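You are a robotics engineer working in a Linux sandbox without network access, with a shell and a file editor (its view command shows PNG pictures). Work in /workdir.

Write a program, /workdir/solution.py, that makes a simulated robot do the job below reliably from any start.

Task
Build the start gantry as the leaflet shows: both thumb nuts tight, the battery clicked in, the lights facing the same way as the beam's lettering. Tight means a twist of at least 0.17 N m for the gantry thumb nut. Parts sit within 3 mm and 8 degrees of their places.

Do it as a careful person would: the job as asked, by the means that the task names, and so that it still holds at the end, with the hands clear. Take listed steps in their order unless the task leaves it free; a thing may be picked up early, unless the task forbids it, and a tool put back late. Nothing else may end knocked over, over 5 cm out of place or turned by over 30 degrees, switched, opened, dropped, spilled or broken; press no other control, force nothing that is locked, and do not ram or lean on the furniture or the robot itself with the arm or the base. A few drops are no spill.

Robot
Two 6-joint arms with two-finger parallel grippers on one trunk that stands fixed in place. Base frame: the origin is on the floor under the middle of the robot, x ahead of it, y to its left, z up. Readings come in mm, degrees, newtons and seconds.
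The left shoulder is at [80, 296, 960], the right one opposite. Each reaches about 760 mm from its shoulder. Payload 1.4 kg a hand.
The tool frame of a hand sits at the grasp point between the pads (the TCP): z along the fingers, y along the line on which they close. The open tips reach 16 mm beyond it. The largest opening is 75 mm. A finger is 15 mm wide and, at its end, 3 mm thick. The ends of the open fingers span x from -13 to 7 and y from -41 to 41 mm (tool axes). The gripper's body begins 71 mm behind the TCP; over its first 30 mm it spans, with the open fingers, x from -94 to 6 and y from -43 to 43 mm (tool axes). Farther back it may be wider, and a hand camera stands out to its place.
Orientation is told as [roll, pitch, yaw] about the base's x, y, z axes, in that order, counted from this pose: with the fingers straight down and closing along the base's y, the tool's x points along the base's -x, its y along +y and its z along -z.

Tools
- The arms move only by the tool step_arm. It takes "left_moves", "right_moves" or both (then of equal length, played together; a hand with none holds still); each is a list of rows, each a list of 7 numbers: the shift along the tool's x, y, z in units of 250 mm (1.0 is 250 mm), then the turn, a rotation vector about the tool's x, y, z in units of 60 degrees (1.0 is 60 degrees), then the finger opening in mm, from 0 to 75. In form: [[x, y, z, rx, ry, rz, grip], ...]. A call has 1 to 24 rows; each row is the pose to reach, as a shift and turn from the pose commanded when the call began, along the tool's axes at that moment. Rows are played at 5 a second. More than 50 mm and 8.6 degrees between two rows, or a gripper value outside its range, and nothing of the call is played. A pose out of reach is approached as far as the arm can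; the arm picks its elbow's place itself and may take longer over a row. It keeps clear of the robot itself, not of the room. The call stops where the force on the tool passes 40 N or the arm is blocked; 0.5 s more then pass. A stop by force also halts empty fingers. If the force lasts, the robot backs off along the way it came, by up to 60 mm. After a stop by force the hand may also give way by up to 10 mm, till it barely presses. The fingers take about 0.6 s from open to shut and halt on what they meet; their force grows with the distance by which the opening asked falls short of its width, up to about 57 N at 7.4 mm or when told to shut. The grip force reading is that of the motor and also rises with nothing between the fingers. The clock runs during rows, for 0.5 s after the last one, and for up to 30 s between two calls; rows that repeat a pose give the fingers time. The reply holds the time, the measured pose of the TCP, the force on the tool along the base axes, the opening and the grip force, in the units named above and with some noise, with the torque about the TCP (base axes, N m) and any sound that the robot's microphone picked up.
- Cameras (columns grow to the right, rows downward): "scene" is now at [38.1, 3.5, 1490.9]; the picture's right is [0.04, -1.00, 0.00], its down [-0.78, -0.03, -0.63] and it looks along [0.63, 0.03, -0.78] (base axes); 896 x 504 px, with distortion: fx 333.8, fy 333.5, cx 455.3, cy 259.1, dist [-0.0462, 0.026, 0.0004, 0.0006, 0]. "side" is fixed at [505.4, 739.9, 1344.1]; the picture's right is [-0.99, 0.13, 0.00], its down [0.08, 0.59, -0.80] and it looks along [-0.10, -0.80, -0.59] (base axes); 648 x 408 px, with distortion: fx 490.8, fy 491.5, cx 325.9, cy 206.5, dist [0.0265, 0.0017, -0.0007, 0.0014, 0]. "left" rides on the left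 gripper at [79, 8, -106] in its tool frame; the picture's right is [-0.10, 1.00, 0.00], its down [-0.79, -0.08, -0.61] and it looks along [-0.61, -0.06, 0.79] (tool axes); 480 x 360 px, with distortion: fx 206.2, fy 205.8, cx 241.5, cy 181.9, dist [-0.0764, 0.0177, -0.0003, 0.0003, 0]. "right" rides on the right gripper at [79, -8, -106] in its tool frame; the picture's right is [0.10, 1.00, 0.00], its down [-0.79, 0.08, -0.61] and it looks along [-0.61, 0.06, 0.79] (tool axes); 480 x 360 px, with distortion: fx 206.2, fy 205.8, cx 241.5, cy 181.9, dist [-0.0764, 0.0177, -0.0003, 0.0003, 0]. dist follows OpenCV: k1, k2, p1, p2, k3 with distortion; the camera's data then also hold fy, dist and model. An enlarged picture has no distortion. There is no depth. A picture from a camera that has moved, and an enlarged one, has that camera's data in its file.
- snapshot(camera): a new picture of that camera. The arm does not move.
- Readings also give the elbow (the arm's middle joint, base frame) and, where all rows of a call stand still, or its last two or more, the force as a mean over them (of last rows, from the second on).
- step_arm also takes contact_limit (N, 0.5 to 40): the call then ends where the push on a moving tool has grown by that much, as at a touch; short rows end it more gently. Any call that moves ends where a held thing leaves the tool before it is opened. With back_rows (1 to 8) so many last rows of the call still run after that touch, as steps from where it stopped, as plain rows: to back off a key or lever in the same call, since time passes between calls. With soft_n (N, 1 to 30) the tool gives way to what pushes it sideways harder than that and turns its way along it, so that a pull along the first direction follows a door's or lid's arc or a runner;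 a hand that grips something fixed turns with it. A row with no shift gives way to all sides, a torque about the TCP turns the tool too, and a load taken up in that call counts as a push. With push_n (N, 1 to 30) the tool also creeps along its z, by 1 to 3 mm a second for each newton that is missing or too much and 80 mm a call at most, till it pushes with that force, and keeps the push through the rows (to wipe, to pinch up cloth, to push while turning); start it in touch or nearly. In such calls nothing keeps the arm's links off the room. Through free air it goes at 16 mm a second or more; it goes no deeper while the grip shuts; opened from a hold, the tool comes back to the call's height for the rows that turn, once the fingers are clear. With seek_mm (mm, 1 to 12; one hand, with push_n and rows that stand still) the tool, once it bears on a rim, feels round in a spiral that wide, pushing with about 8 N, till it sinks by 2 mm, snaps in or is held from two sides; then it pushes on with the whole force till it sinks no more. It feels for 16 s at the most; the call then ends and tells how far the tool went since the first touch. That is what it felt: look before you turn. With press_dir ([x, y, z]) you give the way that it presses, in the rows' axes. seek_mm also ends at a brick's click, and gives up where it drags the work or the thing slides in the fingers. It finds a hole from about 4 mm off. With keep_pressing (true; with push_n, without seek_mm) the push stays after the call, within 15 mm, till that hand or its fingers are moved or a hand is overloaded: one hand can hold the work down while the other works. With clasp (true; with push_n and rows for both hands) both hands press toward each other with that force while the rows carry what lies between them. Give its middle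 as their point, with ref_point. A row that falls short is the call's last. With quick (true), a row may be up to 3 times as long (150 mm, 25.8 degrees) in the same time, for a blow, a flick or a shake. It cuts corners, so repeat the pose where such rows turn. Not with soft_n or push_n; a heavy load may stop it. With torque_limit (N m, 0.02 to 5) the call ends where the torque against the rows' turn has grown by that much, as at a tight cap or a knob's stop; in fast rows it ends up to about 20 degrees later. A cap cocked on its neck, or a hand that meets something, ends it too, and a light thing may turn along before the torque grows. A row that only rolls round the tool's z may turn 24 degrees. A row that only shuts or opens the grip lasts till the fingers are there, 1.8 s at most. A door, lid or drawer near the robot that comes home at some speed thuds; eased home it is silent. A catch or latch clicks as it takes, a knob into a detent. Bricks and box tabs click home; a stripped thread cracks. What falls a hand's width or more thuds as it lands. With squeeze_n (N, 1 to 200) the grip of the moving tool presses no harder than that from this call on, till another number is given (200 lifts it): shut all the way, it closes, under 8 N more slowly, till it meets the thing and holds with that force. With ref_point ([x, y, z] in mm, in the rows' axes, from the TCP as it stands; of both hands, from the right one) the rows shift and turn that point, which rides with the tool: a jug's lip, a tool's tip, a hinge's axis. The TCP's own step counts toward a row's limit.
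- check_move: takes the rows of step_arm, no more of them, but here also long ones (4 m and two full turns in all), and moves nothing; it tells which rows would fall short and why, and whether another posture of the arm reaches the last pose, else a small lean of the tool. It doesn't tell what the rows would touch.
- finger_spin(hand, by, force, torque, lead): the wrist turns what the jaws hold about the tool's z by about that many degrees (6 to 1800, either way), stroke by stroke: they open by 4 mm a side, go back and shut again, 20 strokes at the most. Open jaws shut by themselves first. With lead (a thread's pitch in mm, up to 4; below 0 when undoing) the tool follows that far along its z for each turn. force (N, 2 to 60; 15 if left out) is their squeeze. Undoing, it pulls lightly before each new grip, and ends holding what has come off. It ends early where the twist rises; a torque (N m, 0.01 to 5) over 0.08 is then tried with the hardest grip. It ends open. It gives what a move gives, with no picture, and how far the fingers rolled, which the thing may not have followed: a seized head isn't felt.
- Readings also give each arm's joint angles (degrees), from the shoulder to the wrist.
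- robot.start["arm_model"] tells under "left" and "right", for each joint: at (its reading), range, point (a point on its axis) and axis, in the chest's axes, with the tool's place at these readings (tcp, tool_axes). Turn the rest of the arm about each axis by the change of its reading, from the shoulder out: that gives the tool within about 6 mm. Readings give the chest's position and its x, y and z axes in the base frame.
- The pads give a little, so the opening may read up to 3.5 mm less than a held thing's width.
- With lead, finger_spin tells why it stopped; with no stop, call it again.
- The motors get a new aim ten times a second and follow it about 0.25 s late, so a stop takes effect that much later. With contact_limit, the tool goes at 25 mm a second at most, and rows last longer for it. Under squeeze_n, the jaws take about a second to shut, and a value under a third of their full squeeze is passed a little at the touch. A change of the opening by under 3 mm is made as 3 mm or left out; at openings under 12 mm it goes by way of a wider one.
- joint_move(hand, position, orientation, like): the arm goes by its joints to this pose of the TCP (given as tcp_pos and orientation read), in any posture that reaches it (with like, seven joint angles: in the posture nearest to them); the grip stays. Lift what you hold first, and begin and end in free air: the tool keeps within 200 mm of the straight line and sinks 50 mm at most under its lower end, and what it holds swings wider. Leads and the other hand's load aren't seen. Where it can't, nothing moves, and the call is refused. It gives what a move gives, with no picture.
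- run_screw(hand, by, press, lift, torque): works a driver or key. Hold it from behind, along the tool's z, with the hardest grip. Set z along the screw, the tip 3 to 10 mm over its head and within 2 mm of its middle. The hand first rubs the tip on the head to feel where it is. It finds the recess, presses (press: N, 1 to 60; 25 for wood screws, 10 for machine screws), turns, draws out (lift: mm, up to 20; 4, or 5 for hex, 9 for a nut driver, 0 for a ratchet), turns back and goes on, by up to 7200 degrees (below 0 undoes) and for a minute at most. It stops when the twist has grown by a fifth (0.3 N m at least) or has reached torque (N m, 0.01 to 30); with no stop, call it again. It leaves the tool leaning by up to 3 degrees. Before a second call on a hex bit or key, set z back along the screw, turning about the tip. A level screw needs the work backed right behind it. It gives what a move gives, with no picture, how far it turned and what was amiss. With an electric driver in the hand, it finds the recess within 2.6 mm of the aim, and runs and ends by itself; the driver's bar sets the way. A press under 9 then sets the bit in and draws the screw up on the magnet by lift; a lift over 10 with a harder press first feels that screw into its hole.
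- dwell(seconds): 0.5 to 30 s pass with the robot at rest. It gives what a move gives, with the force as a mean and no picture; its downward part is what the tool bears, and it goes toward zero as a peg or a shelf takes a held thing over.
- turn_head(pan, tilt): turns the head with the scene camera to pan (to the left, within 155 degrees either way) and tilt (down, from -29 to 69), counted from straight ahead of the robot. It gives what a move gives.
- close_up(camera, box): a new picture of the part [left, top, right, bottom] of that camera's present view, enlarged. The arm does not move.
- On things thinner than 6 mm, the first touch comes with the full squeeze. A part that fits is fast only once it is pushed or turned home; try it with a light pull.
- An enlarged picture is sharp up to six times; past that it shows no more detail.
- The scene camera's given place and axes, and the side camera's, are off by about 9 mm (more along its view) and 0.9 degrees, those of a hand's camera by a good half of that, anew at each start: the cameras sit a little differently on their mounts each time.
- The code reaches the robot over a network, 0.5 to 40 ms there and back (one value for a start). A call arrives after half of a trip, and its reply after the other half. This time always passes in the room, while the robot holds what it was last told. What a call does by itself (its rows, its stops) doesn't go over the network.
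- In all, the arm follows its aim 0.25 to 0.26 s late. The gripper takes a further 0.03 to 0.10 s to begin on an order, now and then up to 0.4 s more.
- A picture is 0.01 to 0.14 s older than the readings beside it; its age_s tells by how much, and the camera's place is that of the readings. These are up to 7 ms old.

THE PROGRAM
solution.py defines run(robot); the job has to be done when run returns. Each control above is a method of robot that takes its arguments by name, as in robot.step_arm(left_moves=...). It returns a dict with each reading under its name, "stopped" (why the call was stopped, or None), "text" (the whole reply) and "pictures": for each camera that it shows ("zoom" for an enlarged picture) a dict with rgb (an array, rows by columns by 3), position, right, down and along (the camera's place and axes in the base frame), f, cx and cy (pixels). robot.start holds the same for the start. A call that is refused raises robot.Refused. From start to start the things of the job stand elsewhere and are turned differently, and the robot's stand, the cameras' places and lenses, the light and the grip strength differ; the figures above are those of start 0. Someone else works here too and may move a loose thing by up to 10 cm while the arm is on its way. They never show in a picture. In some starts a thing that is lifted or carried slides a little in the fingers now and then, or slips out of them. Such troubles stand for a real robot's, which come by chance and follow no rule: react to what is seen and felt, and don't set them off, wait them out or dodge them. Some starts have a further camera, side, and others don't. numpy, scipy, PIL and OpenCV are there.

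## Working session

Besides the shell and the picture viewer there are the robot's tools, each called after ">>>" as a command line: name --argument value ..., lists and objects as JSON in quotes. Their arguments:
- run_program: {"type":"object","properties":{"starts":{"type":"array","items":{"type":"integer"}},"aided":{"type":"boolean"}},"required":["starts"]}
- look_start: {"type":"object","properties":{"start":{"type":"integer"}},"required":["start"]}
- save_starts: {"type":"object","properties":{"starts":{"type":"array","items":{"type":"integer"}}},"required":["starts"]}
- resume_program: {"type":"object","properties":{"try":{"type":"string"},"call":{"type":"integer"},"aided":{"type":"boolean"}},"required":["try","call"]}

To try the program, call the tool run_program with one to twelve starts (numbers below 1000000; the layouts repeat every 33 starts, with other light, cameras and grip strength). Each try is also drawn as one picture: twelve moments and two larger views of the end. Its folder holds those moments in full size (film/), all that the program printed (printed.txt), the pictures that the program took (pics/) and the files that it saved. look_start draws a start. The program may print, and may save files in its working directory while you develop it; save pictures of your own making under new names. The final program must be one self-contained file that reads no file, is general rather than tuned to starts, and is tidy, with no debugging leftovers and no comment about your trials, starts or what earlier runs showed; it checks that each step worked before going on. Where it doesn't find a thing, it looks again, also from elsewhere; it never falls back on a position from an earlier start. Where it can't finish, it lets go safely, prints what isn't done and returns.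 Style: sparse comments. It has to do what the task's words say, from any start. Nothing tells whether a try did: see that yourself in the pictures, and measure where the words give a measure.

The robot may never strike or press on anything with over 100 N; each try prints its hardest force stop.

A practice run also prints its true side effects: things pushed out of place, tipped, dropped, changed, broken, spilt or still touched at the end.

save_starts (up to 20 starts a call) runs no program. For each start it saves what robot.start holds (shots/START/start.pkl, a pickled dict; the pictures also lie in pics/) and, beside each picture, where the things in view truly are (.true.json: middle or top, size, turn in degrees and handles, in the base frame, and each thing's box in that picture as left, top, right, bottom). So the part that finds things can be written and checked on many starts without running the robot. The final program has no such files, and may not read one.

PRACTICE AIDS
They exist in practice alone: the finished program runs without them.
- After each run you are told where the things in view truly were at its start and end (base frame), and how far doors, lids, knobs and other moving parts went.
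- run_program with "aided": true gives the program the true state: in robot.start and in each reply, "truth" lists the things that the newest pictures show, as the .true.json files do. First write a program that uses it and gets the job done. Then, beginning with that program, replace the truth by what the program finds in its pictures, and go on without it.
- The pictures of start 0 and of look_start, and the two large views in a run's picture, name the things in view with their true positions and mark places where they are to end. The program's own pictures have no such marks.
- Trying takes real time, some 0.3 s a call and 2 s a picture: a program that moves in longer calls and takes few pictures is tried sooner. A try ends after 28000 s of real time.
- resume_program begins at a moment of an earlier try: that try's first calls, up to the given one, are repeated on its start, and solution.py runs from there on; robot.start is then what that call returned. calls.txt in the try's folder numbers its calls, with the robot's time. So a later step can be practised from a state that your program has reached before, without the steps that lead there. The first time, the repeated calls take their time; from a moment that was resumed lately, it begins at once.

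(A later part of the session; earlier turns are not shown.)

```bash
cd /workdir && ls && wc -l src/*.py && cat src/h_job.py
```

```text
all25.sh
br.sh
build.py
cap.py
ck.py
cmp.py
dev.py
dump.py
ed.py
exp
k0.py
ld.py
lg.sh
mock.py
mont.py
mt.py
pics
replay.py
runs
setd.py
shots
solution.py
src
st.py
start0
t1.py
t10.py
t11.py
t12.py
t13.py
t14.py
t15.py
t16.py
t17.py
t18.py
t19.py
t2.py
t20.py
t21.py
t22.py
t23.py
t24.py
t25.py
t26.py
t27.py
t28.py
t29.py
t3.py
t30.py
t31.py
t32.py
t33.py
t34.py
t35.py
t36.py
t37.py
t38.py
t39.py
t4.py
t40.py
t41.py
t42.py
t43.py
t44.py
t45.py
t46.py
t47.py
t48.py
t49.py
t5.py
t50.py
t51.py
t6.py
t7.py
t8.py
t9.py
v
   206 src/a_geom.py
   274 src/b_shapes.py
   281 src/c_vision.py
   144 src/d_belief.py
   231 src/e_arm.py
   356 src/f_eyes.py
   315 src/g_plan.py
   413 src/h_job.py
   657 src/i_build.py
  2877 total


# ---------------------------------------------------------------- handling

PARKED = {hand: np.array([22 * side, -25, 30, 70, 0, 0]) * RAD for hand, side in SIDE.items()}
GAZE = np.array([-math.sin(25 * RAD), 0, math.cos(25 * RAD)])
SCENERY = ('leaflet', 'rack')
HOVERS = ((85, 10), (40, 45), (60, 0))
FIRM = 200


def sliding(shift, angle):
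    """The covariance of a thing's slide between the fingers."""
    return variance((shift, 0.03, shift), (0.05, angle, 0.05))


class Hands:
    """Finds, picks up, carries and puts down the things."""

    def __init__(self, robot):
        self.robot, self.belief, self.things = robot, Belief(), all_things()
        self.arms = {hand: Arm(robot, self.belief, hand) for hand in SIDE}
        self.eyes = Eyes(robot, self.belief, self.arms, self.things)
        self.grasps = {name: Grasps(thing) for name, thing in self.things.items() if thing.pinches}
        self.balls = {name: shape_balls(thing.shape, tf()) for name, thing in self.things.items()}
        self.pad_give, self.shoved, self.misses = 2.2, collections.Counter(), collections.Counter()

    def pose(self, name):
        return self.belief.pose(name)

    def held(self, hand):
        return next((name for name in self.eyes.known if self.belief.parent[name] == hand), None)

    def holder(self, name):
        return next((hand for hand in SIDE if self.held(hand) == name), None)

    def lose(self, name):
        self.belief.hand_over(name, None)
        self.eyes.known.remove(name)

    def loose(self):
        return [name for name in self.eyes.known if name in self.grasps and self.belief.parent[name] is None]

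    def layout(self, *without):
        return [(name, self.pose(name)) for name in self.eyes.known
                if name not in without and self.belief.parent[name] not in SIDE]

    def world(self, hand, *without):
        return World(self.eyes, hand, self.layout(*without))

    def worlds(self, layout):
        return {hand: World(self.eyes, hand, layout, PARKED[OTHER[hand]]) for hand in SIDE}

    def elbow_room(self, name, poses, layout, edges=True):
        """How far a thing would keep from the others and from the table's edges, at each of these poses."""
        balls = self.balls[name]
        P = balls[:, :3] @ poses[:, :3, :3].swapaxes(1, 2) + poses[:, None, :3, 3]
        x, y, _ = np.moveaxis(apply(inv(self.pose('table')), P), -1, 0)
        spare = np.min([-x - 20, x + TABLE_DEPTH, y - 20, TABLE_WIDTH - y - 20], axis=0) + (0 if edges else 1e3)
        for other, T in layout:
            for B, half in self.things[other].shape.blocks:
                spare = np.minimum(spare, block_distance(P, T @ B, half))
        return (spare - balls[:, 3]).min(1)

    def rests(self, name, layout):
        """Free poses in which to put a thing down, tilt by tilt, with what each costs."""
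        thing = self.things[name]
        grid = lifted(list(itertools.product(range(240, 561, 20), range(-440, 441, 20))), 0)
        remote = np.hypot(grid[:, 0] - 380, np.maximum(abs(grid[:, 1]) - 60, 0) / 2)
        for (R, period), tippy in zip(thing.rests, thing.tippy):
            poses, costs = [], []
            for yaw in range(0, period, 30) if tippy < np.inf else ():
                options = np.tile(resting(thing.shape, rz(yaw * RAD) @ R, (0, 0)), (len(grid), 1, 1))
                options[:, :3, 3] += grid
                if not yaw or np.ptp((thing.shape.corners @ R.T)[:, :2], axis=0).max() > 42:
                    spare = self.elbow_room(name, options, layout)
                merit = np.where(spare > 20, np.minimum(spare, 80) - 0.4 * remote, -np.inf)
                for _ in range(12):
                    if merit.max() > -np.inf:
                        k = merit.argmax()
                        poses.append(options[k])
                        costs.append(tippy + 10 / spare[k])
                        merit[np.linalg.norm(grid - grid[k], axis=1) < 75] = -np.inf
            if poses:
                yield np.array(poses), costs

    def travel(self, hand, q, width=None):
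        arm, name = self.arms[hand], self.held(hand)
        load = shape_balls(self.things[name].shape, self.belief.local[name]) if name else np.zeros((0, 4))
        path = self.world(hand).route(arm.q, q, max(arm.width, width or 0), load)
        if width:
            arm.grip = float(width)
        arm.follow(path, 36 if name else 45)
        arm.regain()

    def park(self, hand):
        if abs(self.arms[hand].q - PARKED[hand]).max() > 8 * RAD:
            self.travel(hand, PARKED[hand])

    def look(self, hand, name, more=0.0):
        camera = hand + ' camera'
        view = self.eyes.picture(camera, self.eyes.corners(name), 6 + 3 * self.eyes.spread(camera, name))
        return self.eyes.measure([view], name, more)

    def viewpoints(self, hand, point, distance, margin, steep=(0.6, 1)):
        """Postures from which the hand's camera sees a point, the easiest first; `steep` bounds the sine of its dip."""
        arm, world = self.arms[hand], self.world(hand)
        poses = np.array([tf(point, rz(way * RAD) @ ry(lean * RAD) @ rz(roll * RAD) @ OVER)
                          for way in range(0, 360, 20) for lean in (10, 30, 50, 70) for roll in range(0, 360, 30)])
        poses = poses @ tf(-MOUNT - distance * GAZE)
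        q = arm.solve(poses)
        cameras = (poses @ tf(MOUNT))[:, :3, 3]
        dip = (cameras[:, 2] - point[2]) / distance
        good = (room(q) > 6) & (dip > steep[0]) & (dip <= steep[1])
        good[good] = world.clearance(q[good], arm.width, enough=margin + 1) > margin if good.any() else []
        for name, T in self.layout():
            good[good] = ~self.things[name].shape.hides(apply(inv(T), cameras[good]), apply(inv(T), point + (0, 0, 25)))
        return sorted(q[good], key=lambda q: abs(q - arm.q) @ JOINT_ARMS + 2000 / room(q))

    def missing(self):
        return [name for name in self.things if name not in self.eyes.known]

    def review(self, view):
        """Searches a picture for the things that have left their places, and for all that are missing."""
        moved = [name for name in self.loose() + ['base'] * (view.camera == SCENE)
                 if name in self.eyes.known and self.eyes.gone(view, name)]
        self.note(f'{moved} seem gone in {view.camera}') if moved else 0  #D
        for name in moved + self.missing():
            if view.camera == SCENE or name in self.grasps:
                self.eyes.find(view, name)

    def survey(self):
        self.review(self.eyes.overview())

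    def search(self, wanted):
        """Looks for missing things: with the head's camera, and then with the hands' from place to place."""
        for hand in SIDE:
            self.park(hand)
        self.survey()
        places = [np.array([x, y, TABLE]) for y in (130, 380, -130, -380) for x in (540, 330)]
        while places and set(wanted) & set(self.missing()):
            last = [self.pose(name)[:3, 3] for name in wanted if name in self.missing() and name in self.belief.local]
            point = places.pop(int(cdist(places, last).min(1).argmin()) if last else 0)
            hand = 'left' if point[1] > 0 else 'right'
            self.park(OTHER[hand])
            for q in self.viewpoints(hand, point, 320, 45)[:1]:
                self.travel(hand, q, 60)
                self.look(hand, 'base')
                self.review(self.eyes.picture(hand + ' camera'))

    def calibrate(self, hand):
        """Learns where the hand's camera sits and how the joints misread, from three views of the base that agree."""
        arm, taken, agreeing, before = self.arms[hand], [], 0, self.belief.copy()
        self.park(OTHER[hand])
        for along in (40, 0, 80) * 3:
            point = self.pose('base')[:3, 3] + (0, along * SIDE[hand], 10)
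            options = self.viewpoints(hand, point, 290, 25 if agreeing else 45, (0.7, 1))[:40]
            if not options:
                continue
            self.travel(hand, max(options, key=lambda q: min([abs(q - t)[2:].sum() for t in taken], default=0)), 60)
            taken.append(arm.q)
            self.eyes.check_fingers(hand)
            if self.look(hand, 'base', 0.06):
                agreeing += 1
            if agreeing and self.eyes.surprise > 3 * SURPRISING:
                self.note('calibration starts afresh')  #D
                self.belief.restore(before)
                agreeing = 0
            if agreeing == 3:
                return
        if not agreeing:
            raise Trouble(f'the {hand} camera did not make out the base')

    def recognise(self, hand, name):
        """Makes sure of how a loose thing lies, from close by. Returns whether it lies about as believed."""
        thing, camera, before = self.things[name], hand + ' camera', self.pose(name)
        span = 6 + 2.5 * self.eyes.spread(camera, name)
        view = self.eyes.picture(camera, self.eyes.corners(name), span + 10)
        seen = self.eyes.identify(view, name, apply(before, thing.spine.mean(0)), span, before)
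        seen = seen._replace(pose=seen.pose @ nearest_twin(thing, seen.pose, before))
        good = seen.backed > self.eyes.least(name) + 0.08 and seen.coloured > 0.1
        if good and np.linalg.norm(gap(seen.pose, before)[3:]) > 25 * RAD:
            self.eyes.lay(camera, name, seen)
            return False
        found = self.eyes.measure([view], name, start=seen.pose if good else None)
        if found is False:
            self.lose(name)
            if not self.eyes.find(self.eyes.picture(camera), name):
                self.eyes.phantoms.append((name, apply(before, thing.shape.centre)))
        return found is not False

    def approach(self, hand, name, G, width):
        """Brings the fingers round a thing, looking at it on the way; open ones open wider where there is room."""
        arm, world, tool = self.arms[hand], self.world(hand), self.pose(name) @ G
        way_in = arm.solve(np.array([backed_off(tool, back) for back in (0, 20, 40)]))
        if width > OPENING and world.clearance(way_in, width + 10).min() > 4:
            width += 10
        hovers = arm.solve(np.array([raised(backed_off(tool, back), up) for back, up in HOVERS]))
        hover = next((q for q in hovers if room(q) > 2 and world.clearance(q[None], width)[0] > 8), way_in[-1])
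        self.travel(hand, hover, width)
        if name in self.loose() and not self.recognise(hand, name):
            raise Changed(f'the {name} does not lie as expected')
        self.review(self.eyes.picture(hand + ' camera'))
        if name not in self.loose():
            self.look(hand, 'base')
        for back in (24, 0):
            tool = self.pose(name) @ G
            if np.isinf(self.world(hand, name).cost(tool[None], width, 10, slack=1)[0]):
                raise Changed(f'the {name} is not free to be taken so')
            arm.line(*([backed_off(tool, 40), backed_off(tool, back)] if back else [raised(tool, 1.5)]))
            if self.look(hand, name) is False:
                self.belief.loosen(name, variance((4, 4, 0), (0, 0, 5)))
                if name != 'base' and name not in self.loose():
                    self.lose(name)
                raise Trouble(f'the {name} is no longer there')
            if back:
                arm.settle(backed_off(self.pose(name) @ G, back), across=2.5, up=3, tilt=3, yaw=3, tries=2)
        arm.settle(self.pose(name) @ G, across=1.2, up=1.0, tilt=2.5, yaw=3, tries=4)

    def shut(self, hand, name, width, squeeze=FIRM):
        """Shuts the fingers on a thing; too narrow a grip has caught only an edge, unless the pads are softer."""
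        arm = self.arms[hand]
        arm.fingers(0, squeeze_n=squeeze)
        if abs(arm.width - width) > 1.5 or arm.reply[hand + '_finger_force'] < min(0.7 * squeeze, 30):
            arm.fingers(0)
        self.note(f'width {arm.width} of {width} force {arm.reply[hand + "_finger_force"]}') if squeeze == FIRM else 0  #D
        if not -2.5 < width - arm.width < self.pad_give:
            self.pad_give = min(self.pad_give + 0.5 * (0 < width - arm.width < 4), 4)
            arm.fingers(width + OPENING)
            self.belief.loosen(name, variance((4, 4, 0), (0, 0, 5)))
            raise Trouble(f'the fingers did not shut on the {name}')

    def pick(self, name, move):
        hand, grasps, belief = move.hand, self.grasps[name], self.belief
        arm, G, width = self.arms[hand], grasps.poses[move.grasp], grasps.widths[move.grasp]
        belief.relabel(name, move.twin)
        self.park(OTHER[hand])
        try:
            self.approach(hand, name, G, width + OPENING)
            self.shut(hand, name, width)
        except Trouble as trouble:
            self.misses[name] += 1
            grasps.shun(G, (0.2 if isinstance(trouble, Changed) else 1.5) * self.misses[name] ** 2)
            raise
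        self.misses[name] = 0
        belief.hand_over(name, hand)
        belief.loosen(name, variance((0.7, 3, 0.7), (3, 1.5, 4)), G[:3, 3])
        square = np.cross(belief.local[name][:3, :3] @ G[:3, 1], EY)
        centre = apply(belief.local[name], G[:3, 3])
        squared = tf(centre * (1, 0, 1), turn(square)) @ tf(-centre) @ belief.local[name]
        M = lever(centre - squared[:3, 3])
        belief.observe(hand, name, squared, M.T @ np.linalg.inv(variance((1e3, 0.3, 1e3), (0.6, 1e3, 0.6))) @ M)

    def sees_held(self, hand, name):
        """Measures the thing in the fingers, where it may have slid. Returns whether it was made out."""
        about = inv(self.belief.local[name])[:3, 3]
        if self.arms[hand].width < 8:
            raise Trouble(f'the {name} has slipped out')
        for shift, angle, more in ((0.5, 1, 0.07), (5, 12, -0.02)):
            self.belief.loosen(name, sliding(shift, angle), about)
            if self.look(hand, name, more) is not False:
                return True
        return False

    def check_hold(self, hand, name):
        if not self.sees_held(hand, name):
            raise Trouble(f'the {name} has slipped in the fingers')

    def withdraw(self, hand):
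        """Backs the open hand out along its fingers, or upward where that is freer."""
        arm, world = self.arms[hand], self.world(hand)
        options = []
        for back, up in ((40, 0), (30, 20), (25, 0), (0, 35), (0, 20), (12, 0)):
            q = arm.solve(np.array([raised(backed_off(arm.pose, back * k), up * k) for k in (0.3, 0.6, 1)]))
            if room(q).min() > -1:
                options.append((min(world.clearance(q, arm.width).min(), 3) - 0.1 * len(options), back, up))
        if options:
            _, back, up = max(options)
            arm.line(raised(backed_off(arm.pose, back), up), speed=12)

    def release(self, hand, name, parent):
        arm, width = self.arms[hand], self.arms[hand].width
        arm.fingers(width + 5)
        self.belief.hand_over(name, parent)
        arm.fingers(width + OPENING)
        self.withdraw(hand)

    def fitness(self, hand, name, poses, slack=2.5, **needs):
        """What it costs to bring the held thing to each of these poses, and to let go of it there."""
        world = World(self.eyes, hand, self.layout(), PARKED[OTHER[hand]])
        return world.cost(poses @ inv(self.belief.local[name]), self.arms[hand].width + OPENING, slack=slack, **needs)

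    def resting_place(self, name, hand, planned):
        """The planned pose for the held thing or else the best free one, and how much room the hand lacks there."""
        twins = self.things[name].twins
        free = [np.concatenate(column) for column in zip(*self.rests(name, self.layout()))]
        options = [(planned[None], [0])] if planned is not None else []
        for slack, (poses, extra) in itertools.product((2.5, 6, 12), options + [free] * bool(free)):
            poses = (poses[:, None] @ twins).reshape(-1, 4, 4)
            costs = self.fitness(hand, name, raised(poses, 1), slack) + np.repeat(extra, len(twins))
            if np.isfinite(costs.min()):
                return poses[costs.argmin()], slack
        raise Trouble(f'no place was found to put the {name} down')

    def put_down(self, name, hand, planned=None):
        arm, thing = self.arms[hand], self.things[name]
        T, slack = self.resting_place(name, hand, planned)

        def tool(over):
            return raised(T, over) @ inv(self.belief.local[name])

        def height():
            return self.eyes.corners(name)[:, 2].min() - TABLE

        self.travel(hand, arm.path([tool(28)])[0])
        sure = self.sees_held(hand, name)
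        self.look(hand, 'base')
        self.review(self.eyes.picture(hand + ' camera'))
        if (self.elbow_room(name, T[None], self.layout(), False)[0] < 5
                or np.isinf(self.fitness(hand, name, raised(T, 2)[None], slack + 1)[0])):
            raise Changed(f'the place for the {name} is no longer free')
        if sure:
            arm.line(tool(7), speed=8)
            arm.settle(tool(6), across=5, up=2.5, tilt=1.5, yaw=6, tries=3)
        point = apply(self.belief.local[name], thing.shape.centre)
        for _ in range(3 if sure else 6):
            if arm.sink(np.clip(height() + 4, 8, 12), point) < 3 or height() < -2:
                break
        arm.relax()
        self.note(f'put down at height {height():.1f} off {gap(self.pose(name), T) / SC}')  #D
        self.release(hand, name, None)
        self.eyes.lay_as_is(name)
        self.recognise(hand, name)

    def shoves(self, name):
        """Where the fingertips start, how they move, how hard they bear down, how the thing will then lie, and a cost.

        A low thing is hooked from behind or, less surely, dragged by its top; a tall one is tipped over."""
        T, thing = self.pose(name), self.things[name]
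        spot, top = apply(T, thing.spine.mean(0)), self.eyes.corners(name)[:, 2].max()
        if top < TABLE + 32:
            B, half = max(thing.shape.blocks, key=lambda block: block[1].prod())
            spot[2] = apply(T @ B, half * CUBE)[:, 2].max() + 4
            for far, way in itertools.product((45, 85), lifted(ring(1, 12), 0)):
                behind = next(spot - t * way for t in itertools.count() if block_distance(spot - t * way, T @ B, half) > 9)
                yield behind, (far + 8) * way, 3, tf(far * way) @ T, 0
                yield spot, far * way, 4, tf(far * way) @ T, 6
            return
        spot[2] = top - 12 - 48 * (name == 'flag') + 6 * name.endswith('light')
        for way in [sign * T[:3, axis] for axis in ((1,) if name == 'flag' else (0, 1)) for sign in (1, -1)]:
            R = turn(np.cross(EZ, way) * 90 * RAD) @ T[:3, :3]
            yield spot - 28 * way, 46 * way, 0, resting(thing.shape, R, spot + (top - TABLE + 25) / 2 * way), 0

    def shove(self, name, keep_off, helps=lambda end: True):
        """Shifts a thing with the shut fingertips, if possible to a pose that helps. Returns whether there was a way."""
        if self.shoved[name] >= 6:
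            return False
        T, layout, grasps, options = self.pose(name), self.layout(name), self.grasps[name], []
        round_it, without = self.worlds(layout + [(name, T)]), self.worlds(layout)
        turns = np.array([tf(R=rz(way * RAD) @ ry(lean * RAD) @ rz(roll * RAD) @ OVER) for way in range(0, 360, 15)
                          for lean in (10, 30, 45, 55, 62) for roll in range(0, 360, 20)])
        tips = turns[:, :3, :3] @ np.array([(x, y, 16) for x in (6.5, -4.65) for y in (-2.7, 2.7)]).T
        turns[:, :3, 3] = np.c_[-tips[:, :2].mean(2), -tips[:, 2].min(1)]
        for start, shift, force, end, risk in self.shoves(name):
            spare = self.elbow_room(name, np.array([nudged(T, gap(end, T) * k) for k in (0.4, 0.7, 1)]), layout)
            if spare.min() < 8 or self.elbow_room(name, end[None], keep_off)[0] < 15:
                continue
            then = min((grasps.table(world, end @ self.things[name].twins) + grasps.costs).min() for world in without.values())
            then = min(then, 8) + risk + 40 / spare[-1] + np.linalg.norm(end[:2, 3] - (400, 0)) / 200
            for hand in SIDE:
                tools = tf(start) @ turns
                cost = sum(without[hand].cost(tf(shift * k) @ tools, 1, rough=True) for k in (0, 1))
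                tools = tools[np.argsort(cost)[:min(np.isfinite(cost).sum(), 150)]]
                if len(tools):
                    low = raised(tools, -1.5 * force)
                    cost = round_it[hand].cost(tools, 1) + sum(without[hand].cost(tf(shift * k) @ low, 1) for k in (0.4, 1))
                    options.append((cost.min() / 2 + then, hand, tools[cost.argmin()], shift, force, end))
        options = sorted((option for option in options if np.isfinite(option[0])), key=lambda option: option[0])
        if not options:
            return False
        cost, hand, tool, shift, force, _ = next((option for option in options[:8] if helps(option[-1])), options[0])
        self.note(f'== shove {name} {hand} {cost:.1f} tilt {math.acos(-tool[2, 2]) / RAD:.0f} by {shift} {force}')  #D
        arm = self.arms[hand]
        self.park(OTHER[hand])
        self.approach(hand, name, inv(T) @ tool, 1)
        self.shoved[name] += 1
        self.lose(name)
        if force:
            arm.sink(12, 16 * EZ)
        arm.send(*arm.commands(arm.path([tf(shift * k / 10) @ arm.pose for k in range(1, 11)]), -force))
        arm.line(raised(arm.pose, 30))
        self.withdraw(hand)
        self.search([name])
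        return True

    def recover(self):
        """Gets both hands clear after a mishap; what is still held stays in the hand."""
        for hand, arm in self.arms.items():
            name = self.held(hand)
            arm.relax()
            if name and arm.width < 8:
                self.lose(name)
            if not self.held(hand):
                if arm.grip == 0:
                    arm.fingers(arm.width + OPENING)
                if self.world(hand).clearance(arm.q[None], arm.width)[0] < 10:
                    self.withdraw(hand)
        if 'base' in self.eyes.known:
            self.belief.loosen('base', variance((3, 3, 0), (0, 0, 1)))
            self.survey()

    def note(self, text):  #D
        print(f'{self.robot.t:5.0f} {text}')  #D
```

```bash
cd /workdir && sed -n 1,420p src/i_build.py
```

```text
# ---------------------------------------------------------------- building

# A part's parent, the poses that fill its place there, how high above them it begins to enter and by which points,
# below which height it has entered, and its play once it sits.
Seat = collections.namedtuple('Seat', 'parent poses entry tips inside play')
NUT_SEAT, THREAD_TOP, NUT_WIDTH = PLATE + TOWER + BEAM, 150.0, 25.2
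NUT_GRASP = tf((0, 0, 19.5), ry(math.pi))
NUT_TORQUE = 0.38
RODS = (-ROD_X, ROD_X)
CARRY_HEIGHTS = (14, 28, 42, 58)


def all_seats():
    """The seats in the leaflet's order."""
    def at(xs, z, twins=spins(1)):
        return np.vstack([tf((x, 0, z)) @ twins for x in xs])

    def seat(parent, poses, entry, inside=None, tips=np.zeros((1, 3)), play=variance((0.3, 0.3, 0.3), (1, 1, 2))):
        return Seat(parent, poses, entry, tips, inside or entry - 5, play)

    seats = {'tower ' + n: seat('base', at(RODS, PLATE, spins(4)), ROD_TOP - PLATE) for n in '12'}
    seats['beam'] = seat('base', at([0], PLATE + TOWER, spins(2)), ROD_TOP - PLATE - TOWER, tips=np.outer(RODS, EX),
                         play=variance((0.4, 0.4, 0.2), (0.2, 0.05, 0.15)))
    for n in '12':
        seats['nut ' + n] = seat('base', at(RODS, THREAD_TOP, spins(24)), ROD_TOP - THREAD_TOP)
    seats['battery'] = seat('beam', at([BATTERY_X], BEAM, spins(2)), 7, 6.3)
    for colour in ('red', 'green', 'yellow'):
        seats[colour + ' light'] = seat('beam', at([LIGHT_X[colour]], BEAM - PEG), PEG)
    seats['flag'] = seat('beam', at([FLAG_X], BEAM - PEG), PEG)
    return seats


def rod_thing():
    shape = Shape(1e3, 1e3)
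    shape.prism(ring(3, 8), 0, ROD_TOP, ANY)
    return Thing(shape.done(), ANY, (0, 0, 0), 1, [], [(1, (-3, -2, 100), (3, 2, 158), [(0, 0, 140)])], spins(24))


def stretch(sites):
    """How far the farther rod stands from the shoulder on its side."""
    rods = sites[:, None, :2, 3] + sites[:, None, :2, 0] * np.array(RODS)[:, None]
    return np.linalg.norm(rods[..., None, :] - [shoulder(hand)[:2] for hand in SIDE], axis=-1).min(2).max(1)


class Builder(Hands):
    """Builds the gantry step by step."""

    def __init__(self, robot):
        super().__init__(robot)
        self.seats, self.placed, self.fast, self.done, self.site = all_seats(), {}, set(), set(), None
        self.ignorance, self.attempts = self.belief.copy(), collections.Counter()

    def persist(self, step, *args):
        """Repeats a step after mishaps and changes, till it works or they have been too many."""
        patience, shaken = 12.0, False
        while True:
            try:
                if shaken:
                    self.recover()
                return step(*args)
            except Exception as trouble:
                self.note(f'TROUBLE {trouble}' + ('' if isinstance(trouble, Trouble) else traceback.format_exc()))  #D
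                patience, shaken = patience - (0.7 if isinstance(trouble, Changed) else 2), True
                if patience < 0:
                    raise Trouble(trouble) from trouble

    def get_ready(self):
        for hand, arm in self.arms.items():
            self.park(hand) if self.eyes.known else arm.follow([PARKED[hand]])
        self.belief.restore(self.ignorance)
        self.eyes.known.clear()
        self.eyes.face_table()
        self.eyes.find_table(self.eyes.overview())
        self.survey()
        if 'base' in self.missing():
            raise Trouble('the base was not found')
        for hand in SIDE:
            self.calibrate(hand)
        self.park(hand)
        view = self.eyes.picture(SCENE, self.eyes.corners('base'), 20)
        self.attempts['base'] += 1
        if not self.eyes.measure([view], 'base') or self.eyes.surprise > SURPRISING * 4 ** self.attempts['base']:
            raise Trouble('the cameras do not agree on the base')

    def free_seats(self, name):
        taken = [S[:3, 3] for other, S in self.placed.items() if other != name and other[:-1] == name[:-1]]
        return np.array([S for S in self.seats[name].poses if all(np.linalg.norm(S[:3, 3] - p) > 50 for p in taken)])

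    def needs(self, name):
        """What a part's seat asks of the hand that brings it."""
        return dict(rise=self.seats[name].entry + 20, firm=name == 'battery')

    # ------------------------------------------------------------ a place to build on

    def sweep(self, site, height):
        """The poses that the base passes on its way to a site."""
        start = self.pose('base')
        return [('base', raised(nudged(start, gap(site, start) * k), height)) for k in np.linspace(0, 1, 5)]

    def way(self):
        """The room that the base needs to get to its site; none if it is there."""
        there = np.linalg.norm(gap(self.site, self.pose('base')) * (1, 1, 1, 0, 0, ROD_X)) < 10
        return [] if there else self.sweep(self.site, CARRY_HEIGHTS[-1]) + [('base', self.site)]

    def choose_site(self):
        """Where the base should stand for the wrists to turn both nuts; the fewer things in the way, the better."""
        if self.pose('base')[1, 0] < 0:
            self.belief.relabel('base', spins(2)[1])
        start = self.pose('base')
        sites = np.array([start] + [tf((x, y, TABLE), rz(yaw * RAD)) for x in range(340, 451, 10)
                                    for y in range(-70, 71, 10) for yaw in range(75, 106, 5)])
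        far = stretch(sites)
        cost = (np.maximum(far - 385, 0) / 11 + 50 * (far > 420) + abs(sites[:, 0, 0]) * 6 + np.maximum(380 - sites[:, 0, 3], 0) / 20
                + np.linalg.norm(sites[:, :2, 3] - start[:2, 3], axis=1) / 100)
        cost[1:] += 2.5 + 100 * (self.elbow_room('base', sites[1:], []) < 8)
        for name, T in self.layout('base'):
            P = (apply(T, self.balls[name][:, :3]) - sites[1:, None, :3, 3]) @ sites[1:, :3, :3]
            spare = (block_distance(P, tf(), np.array([150, 35, 150])) - self.balls[name][:, 3]).min(1)
            cost[1:] += (spare < 18) * (100 if name in SCENERY else 2.5) + 0.5 * np.exp(-spare.clip(0) / 40)
        self.note(f'site {sites[cost.argmin(), :2, 3]} {heading(sites[cost.argmin()]) / RAD:.0f} cost {cost.min():.1f} from {start[:2, 3]}')  #D
        return sites[cost.argmin()]

    def outlook(self, name):
        """The layout as it will be when this part's turn comes, and the poses that the part then has to reach."""
        poses, names = {'base': self.site}, list(self.seats)
        for earlier in names[:names.index(name)]:
            poses[earlier] = poses[self.seats[earlier].parent] @ self.seats[earlier].poses[-(earlier[-1] == '2')]
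        goals = poses[self.seats[name].parent] @ self.seats[name].poses
        if name[-1] in '12':
            poses.pop(name[:-1] + '1', None)
        return list(poses.items()) + self.layout('base', *names[:names.index(name) + 1]), goals

    def holes(self, name):
        """The seats in which a part with a peg may wait for another grasp: any way round, in its own or the flag's hole."""
        places = {LIGHT_X.get(name.split()[0], FLAG_X), FLAG_X} if name.endswith(('light', 'flag')) else ()
        return [tf((x, 0, BEAM - PEG)) @ S for x in sorted(places) for S in spins(4)]

    def route_for(self, name, layout, goals, now=None, keep_off=(), without=(), start=None):
        layout, now = ([item for item in items or () if item[0] not in without] for items in (layout, now))

        def rests():
            yield from self.rests(name, layout + list(keep_off))
            if self.holes(name):
                yield goals[0] @ inv(self.seats[name].poses[0]) @ self.holes(name), [1.5] * len(self.holes(name))

        return plan(self.worlds(layout), self.things[name], self.grasps[name], self.pose(name) if start is None else start,
                    goals, self.needs(name), rests, self.worlds(now) if now else None)

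    def route_aside(self, name, keep_off, without=(), start=None):
        """A move that puts a part where it can be fetched when its turn comes."""
        (layout, goals), now = self.outlook(name), self.layout(name)
        return self.route_for(name, layout + now, goals, now, keep_off, without, start)

    def unblock(self, name, route, keep_off=(), gently=False):
        """Moves what keeps a part from being fetched, or else shoves the part; `route` plans it without some others."""
        T = self.pose(name)
        spare = {other: self.elbow_room(name, T[None], [(other, self.pose(other))], False)[0] for other in self.loose()}
        near = sorted((other for other in spare if other != name and spare[other] < 130), key=spare.get)
        near = sorted(near, key=lambda other: not route([other])) if near and route(near) else []
        fence = [(name, tf(shift) @ T) for shift in lifted(ring(90, 10), 0)]
        for other in near:
            move = self.route_aside(other, fence + list(keep_off))
            if move:
                self.note(f'== {other} blocks {name}: {move.hand} {move.cost:.1f} to {move.stop[:3, 3]}')  #D
                self.transfer(other, move)
                return True
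        low = [other for other in near if self.eyes.corners(other)[:, 2].max() < TABLE + 32]
        return not gently and (any(self.shove(other, keep_off) for other in low)
                               or self.shove(name, keep_off, lambda end: route(start=end)))

    def face_beam(self):
        """Settles which way round the beam is to go: the way in which it and the parts on it are easier brought."""
        seat, efforts = all_seats()['beam'], []
        names = [name for name in self.loose() if name == 'beam' or self.seats[name].parent == 'beam']
        for S in seat.poses:
            self.seats['beam'] = seat._replace(poses=S[None])
            moves = {name: self.route_for(name, *self.outlook(name)) or self.route_aside(name, self.way()) for name in names}
            efforts.append(sum(move.cost if move else 60 if name == 'beam' else 25 for name, move in moves.items()))
        self.seats['beam'] = seat._replace(poses=seat.poses[[np.argmin(efforts)]])
        self.note(f'site beam {np.array(efforts)}')  #D

    def clear_site(self, way):
        """Moves the parts that lie in the base's way, or that could not be fetched once the gantry stands."""
        waiting = [name for name in self.seats if name in self.eyes.known]
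        for again in range(4):
            for name in [name for name in waiting if name in self.eyes.known]:
                blocking = way and self.elbow_room(name, self.pose(name)[None], way, False)[0] < 12
                later = None if blocking else self.route_for(name, *self.outlook(name))
                if later and later.cost < 12:
                    waiting.remove(name)
                    continue
                move = self.route_aside(name, way)
                if move and (not later or move.cost < later.cost + 2):
                    self.note(f'== staging {name} blocking {blocking} later {later and later.cost} {move.hand} {move.cost:.1f} to {move.stop[:3, 3]}')  #D
                    self.transfer(name, move)
                elif later or (again and not self.unblock(name, functools.partial(self.route_aside, name, way), way,
                                                          gently=not blocking and bool(way or name.startswith('tower')))):
                    self.note(f'leaving {name} {later and later.cost}')  #D
                    waiting.remove(name)

    def transfer(self, name, move):
        """Picks a part up, and takes it to the move's stop if there is one."""
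        arm, height = self.arms[move.hand], 28 + (self.seats[name].entry if self.belief.parent[name] else 0)
        self.pick(name, move)
        self.placed.pop(name, None)
        self.fast.discard(name)
        arm.line(raised(arm.pose, height), speed=10)
        self.check_hold(move.hand, name)
        if move.stop is not None and on_beam(move.stop):
            hole = min(self.holes(name), key=lambda S: abs(self.pose('beam') @ S - move.stop).sum())
            self.insert(name, move.hand, hole)
        elif move.stop is not None:
            self.put_down(name, move.hand, move.stop)

    def carry_base(self):
        """Takes the base to the site, with a hand at the top of each rod."""
        start, rod = self.pose('base'), rod_thing()
        height = next((h for h in CARRY_HEIGHTS if all(
            self.elbow_room(name, T[None], self.sweep(self.site, h), False)[0] > 9 for name, T in self.layout('base', 'leaflet'))), CARRY_HEIGHTS[-1])
        grasps, worlds = Grasps(rod), self.worlds(self.layout('base'))
        for hand in SIDE:
            self.park(hand)
        for hand, side in SIDE.items():
            twins = tf((ROD_X * side, 0, 0)) @ rod.twins
            cost = grasps.costs + sum(grasps.table(worlds[hand], T @ twins, rise=height + 5) for T in (start, self.site))
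            cost += 3 * np.maximum((start @ twins[:, None] @ grasps.poses)[..., 1, 2] * side, 0)
            if np.isinf(cost.min()):
                raise Trouble(f'the {hand} hand finds no hold on the base')
            twin, grasp = np.unravel_index(cost.argmin(), cost.shape)
            self.approach(hand, 'base', twins[twin] @ grasps.poses[grasp], 22)
        for hand in SIDE:
            self.shut(hand, 'base', 6)
        start = self.pose('base')
        holds, weight = {hand: inv(start) @ arm.pose for hand, arm in self.arms.items()}, dict.fromkeys(SIDE, 4.0)

        def go(a, b, speed):
            n = math.ceil(max(np.linalg.norm(gap(b, a) * (1, 1, 1, 0, 0, 150)) / speed, 1))
            poses = np.array([nudged(a, gap(b, a) * (k + 1) / n) for k in range(n)])
            play({arm: arm.commands(arm.path(poses @ holds[hand]), weight[hand]) for hand, arm in self.arms.items()})
            sag = {hand: (b @ holds[hand] - arm.pose)[2, 3] for hand, arm in self.arms.items()}
            self.note(f'carry sag {sag} weight {weight} off {gap(self.arms["left"].pose, b @ holds["left"]) / SC}')  #D
            if min(arm.width for arm in self.arms.values()) < 3:
                raise Trouble('the base has slipped')
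            return sag

        try:
            here = start
            for k in range(4):
                sag = go(here, raised(start, height + k), 5)
                here = raised(start, height + k)
                if max(sag.values()) < 4:
                    break
                weight = {hand: np.clip(weight[hand] + sag[hand] / 3.5, 0, 10) for hand in SIDE}
            go(here, raised(self.site, height), 14)
            go(raised(self.site, height), raised(self.site, -3), 4)
        finally:
            self.set_base_down(holds)

    def set_base_down(self, holds):
        for force in (3, 5, 0):
            play({arm: ([arm.read + arm.strain(-force * EZ)] * 3, None) for arm in self.arms.values()})
        poses = [arm.pose @ inv(holds[hand]) for hand, arm in self.arms.items()]
        rods = [apply(T, (ROD_X * side, 0, ROD_TOP)) for T, side in zip(poses, SIDE.values())]
        along = rods[0] - rods[1]
        self.belief.put('base', None, tf(np.r_[np.mean(rods, axis=0)[:2], TABLE], rz(math.atan2(along[1], along[0]))),
                        variance((3, 3, 0.3), (0.2, 0.2, 1.2)))
        for arm in self.arms.values():
            arm.fingers(22)
        for hand in SIDE:
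            self.withdraw(hand)
            self.look(hand, 'base')
        self.note(f'base off site {gap(self.pose("base"), self.site) / SC}')  #D

    def make_room(self):
        self.free_hands()
        self.search(self.seats)
        if self.site is None:
            self.site = self.choose_site()
            self.face_beam()
        if self.way():
            self.clear_site(self.way())
            self.search(self.seats)
            if any(self.elbow_room(name, self.pose(name)[None], [('base', self.site)], False)[0] < 6 for name in self.loose()):
                self.site = None
                raise Changed('the place for the base is not clear')
            self.carry_base()
        self.site = self.pose('base')
        self.clear_site([])

    def free_hands(self, but=None):
        for hand in SIDE:
            if self.held(hand) not in (None, but):
                self.put_down(self.held(hand), hand)

    # ------------------------------------------------------------ fitting the parts

    def at_home(self, name):
        """Whether a part is believed to be in its own seat, the right way round."""
        return (name in self.placed and self.belief.parent[name] == self.seats[name].parent
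                and any(np.allclose(S[:2], self.placed[name][:2]) for S in self.seats[name].poses))

    def mount(self, name):
        """Fetches a part, by way of the table or a spare hole where it needs another grasp, and fits it."""
        seat = self.seats[name]
        for _ in range(8):
            hand = self.holder(name)
            if hand:
                seats = self.free_seats(name)
                costs = self.fitness(hand, name, self.pose(seat.parent) @ seats, **self.needs(name))
                self.attempts[name] += 1
                if np.isfinite(costs.min()) and self.attempts[name] % 3:
                    return self.insert(name, hand, seats[costs.argmin()])
                self.grasps[name].shun(inv(self.belief.local[name]), 0.3)
                self.put_down(name, hand)
            self.survey()
            if name not in self.eyes.known:
                self.search([name])
            if name not in self.eyes.known:
                raise Trouble(f'the {name} was not found')
            route = functools.partial(self.route_for, name, self.layout(name), self.pose(seat.parent) @ self.free_seats(name), None, ())
            move = route()
            if move is None:
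                if self.unblock(name, route):
                    continue
                raise Trouble(f'no way was found to bring the {name} to its place')
            self.note(f'== {name}: {move.hand} cost {move.cost:.1f} tilt {math.acos(-(self.pose(name) @ move.twin @ self.grasps[name].poses[move.grasp])[2, 2]) / RAD:.0f} stop {None if move.stop is None else move.stop[:3, 3]}')  #D
            if name != 'battery' or self.belief.parent[name] is None:
                self.transfer(name, move)
            elif self.press_again(name, move):
                return
        raise Trouble(f'the {name} was not brought into a fit grasp')

    def press_again(self, name, move):
        """Grips a part that seems to stand too high in its socket, and presses it. Returns whether it is home."""
        seat = self.seats[name]
        self.pick(name, move)
        S = min(seat.poses, key=lambda S: abs(self.offset(name, S)[5]))
        if not (self.within(name, S, seat.entry + 2) and self.click_in(move.hand, name, S, [move.hand + ' camera'])):
            return False
        self.release(move.hand, name, seat.parent)
        self.belief.put(name, seat.parent, S, seat.play)
        self.placed[name] = S
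        self.fast.add(name)
        return True

    def offset(self, name, S):
        """How a part lies against a seat, in the parent's axes."""
        return gap(inv(self.pose(self.seats[name].parent)) @ self.pose(name), S)

    def jostle(self):
        self.belief.loosen('base', variance((1, 1, 0.02), (0.02, 0.02, 0.4)))

    def tool(self, name, S, height):
        """The pose of the tool that holds a part so high over its seat."""
        return raised(self.pose(self.seats[name].parent) @ S, height) @ inv(self.belief.local[name])

    def mouths(self, name, S):
        seat = self.seats[name]
        return apply(raised(self.pose(seat.parent) @ S, seat.entry), seat.tips)

    def watch(self, cameras, name, S):
        """Measures a part and its parent together, close up where they meet. Returns whether a camera saw both."""
        eyes, parent, both = self.eyes, self.seats[name].parent, False
        for camera in cameras:
            close = eyes.picture(camera, np.vstack([eyes.corners(name), self.mouths(name, S)]),
                                 6 + 2 * eyes.spread(camera, name))
            found = eyes.measure([eyes.picture(camera, eyes.corners(parent), 6), close], parent)
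            if self.holder(name):
                if self.arms[self.holder(name)].width < 8:
                    raise Trouble(f'the {name} has slipped')
                self.belief.loosen(name, sliding(0.15, 0.2))
                both |= bool(eyes.pursue([close], name, sliding(3, 4)) and found)
            else:
                both |= bool(eyes.measure([close], name) and found)
        return both

    def post_witness(self, hand, name, S):
        """Brings the other hand's camera to where it sees from the side what this hand's sees only in depth."""
        arm, other, seat = self.arms[hand], OTHER[hand], self.seats[name]
        mouths, tool = self.mouths(name, S), self.tool(name, S, seat.entry + 3)
        point, (q, low) = mouths.mean(0), arm.path([tool, self.tool(name, S, 0)])
        options = np.array(self.viewpoints(other, point, 240 + 0.4 * np.ptp(mouths[:, 1]), 25, (0.1, 0.7)))
        if len(options):
            options = options[World(self.eyes, other, [], low).clearance(options, self.arms[other].width) > 20]
        if not len(options):
            return [hand + ' camera', SCENE]
        eyes = (fk(other, options) @ tf(MOUNT))[:, :3, 3]
        merit = np.linalg.norm(np.cross(unit(eyes - point), unit(apply(tool, MOUNT) - point)), axis=1)
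        merit -= np.linspace(0, 0.15, len(options))
        for shape, T in [(Balls(hand, q, arm.width), tf()), (self.eyes.shape(hand), tool)] + [
                (self.things[thing].shape, T) for thing, T in self.layout(seat.parent)]:
            for spot in point + np.outer((3, 12), EZ):
                merit -= 0.4 * shape.hides(apply(inv(T), eyes), apply(inv(T), spot))
        self.note(f'witness merit {merit.max():.2f} of {len(options)} from {eyes[merit.argmax()] - point}')  #D
        self.travel(other, options[merit.argmax()])
        self.look(other, 'base')
        return [hand + ' camera', other + ' camera']

    def line_up(self, hand, name, S, cameras, aside):
        """Holds a part just over its mouth, so that the shoulder alone would lower it in."""
        arm, entry = self.arms[hand], self.seats[name].entry
        arm.line(self.tool(name, S, entry + 5), speed=8)
        for k in range(4):
            if not self.watch(cameras, name, S) and not self.watch([SCENE], name, S):
                raise Trouble(f'the {name} was not seen over its place')
            tip = self.belief.local[name][:3, 3]
            way = arm.arc(tip)
            if arm.settle(tf(3 * way + aside) @ self.tool(name, S, entry), tip, 0.3 + 0.05 * k, 1.3, 1.2,
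                          0.25 if name == 'beam' else 1.2, way=way):
                break
        self.note(f'aligned {k} {self.offset(name, S) / SC} way {way[:2]} sd {np.sqrt(np.diag(self.belief.doubt(self.seats[name].parent, name))) / SC}')  #D

    def within(self, name, S, height):
        """Whether a part is in line with its seat, and lower over it than that."""
        off = self.offset(name, S)
        return off[2] < height and np.linalg.norm(off[:2]) < 4

    def enter(self, hand, name, S, cameras, leeway):
```

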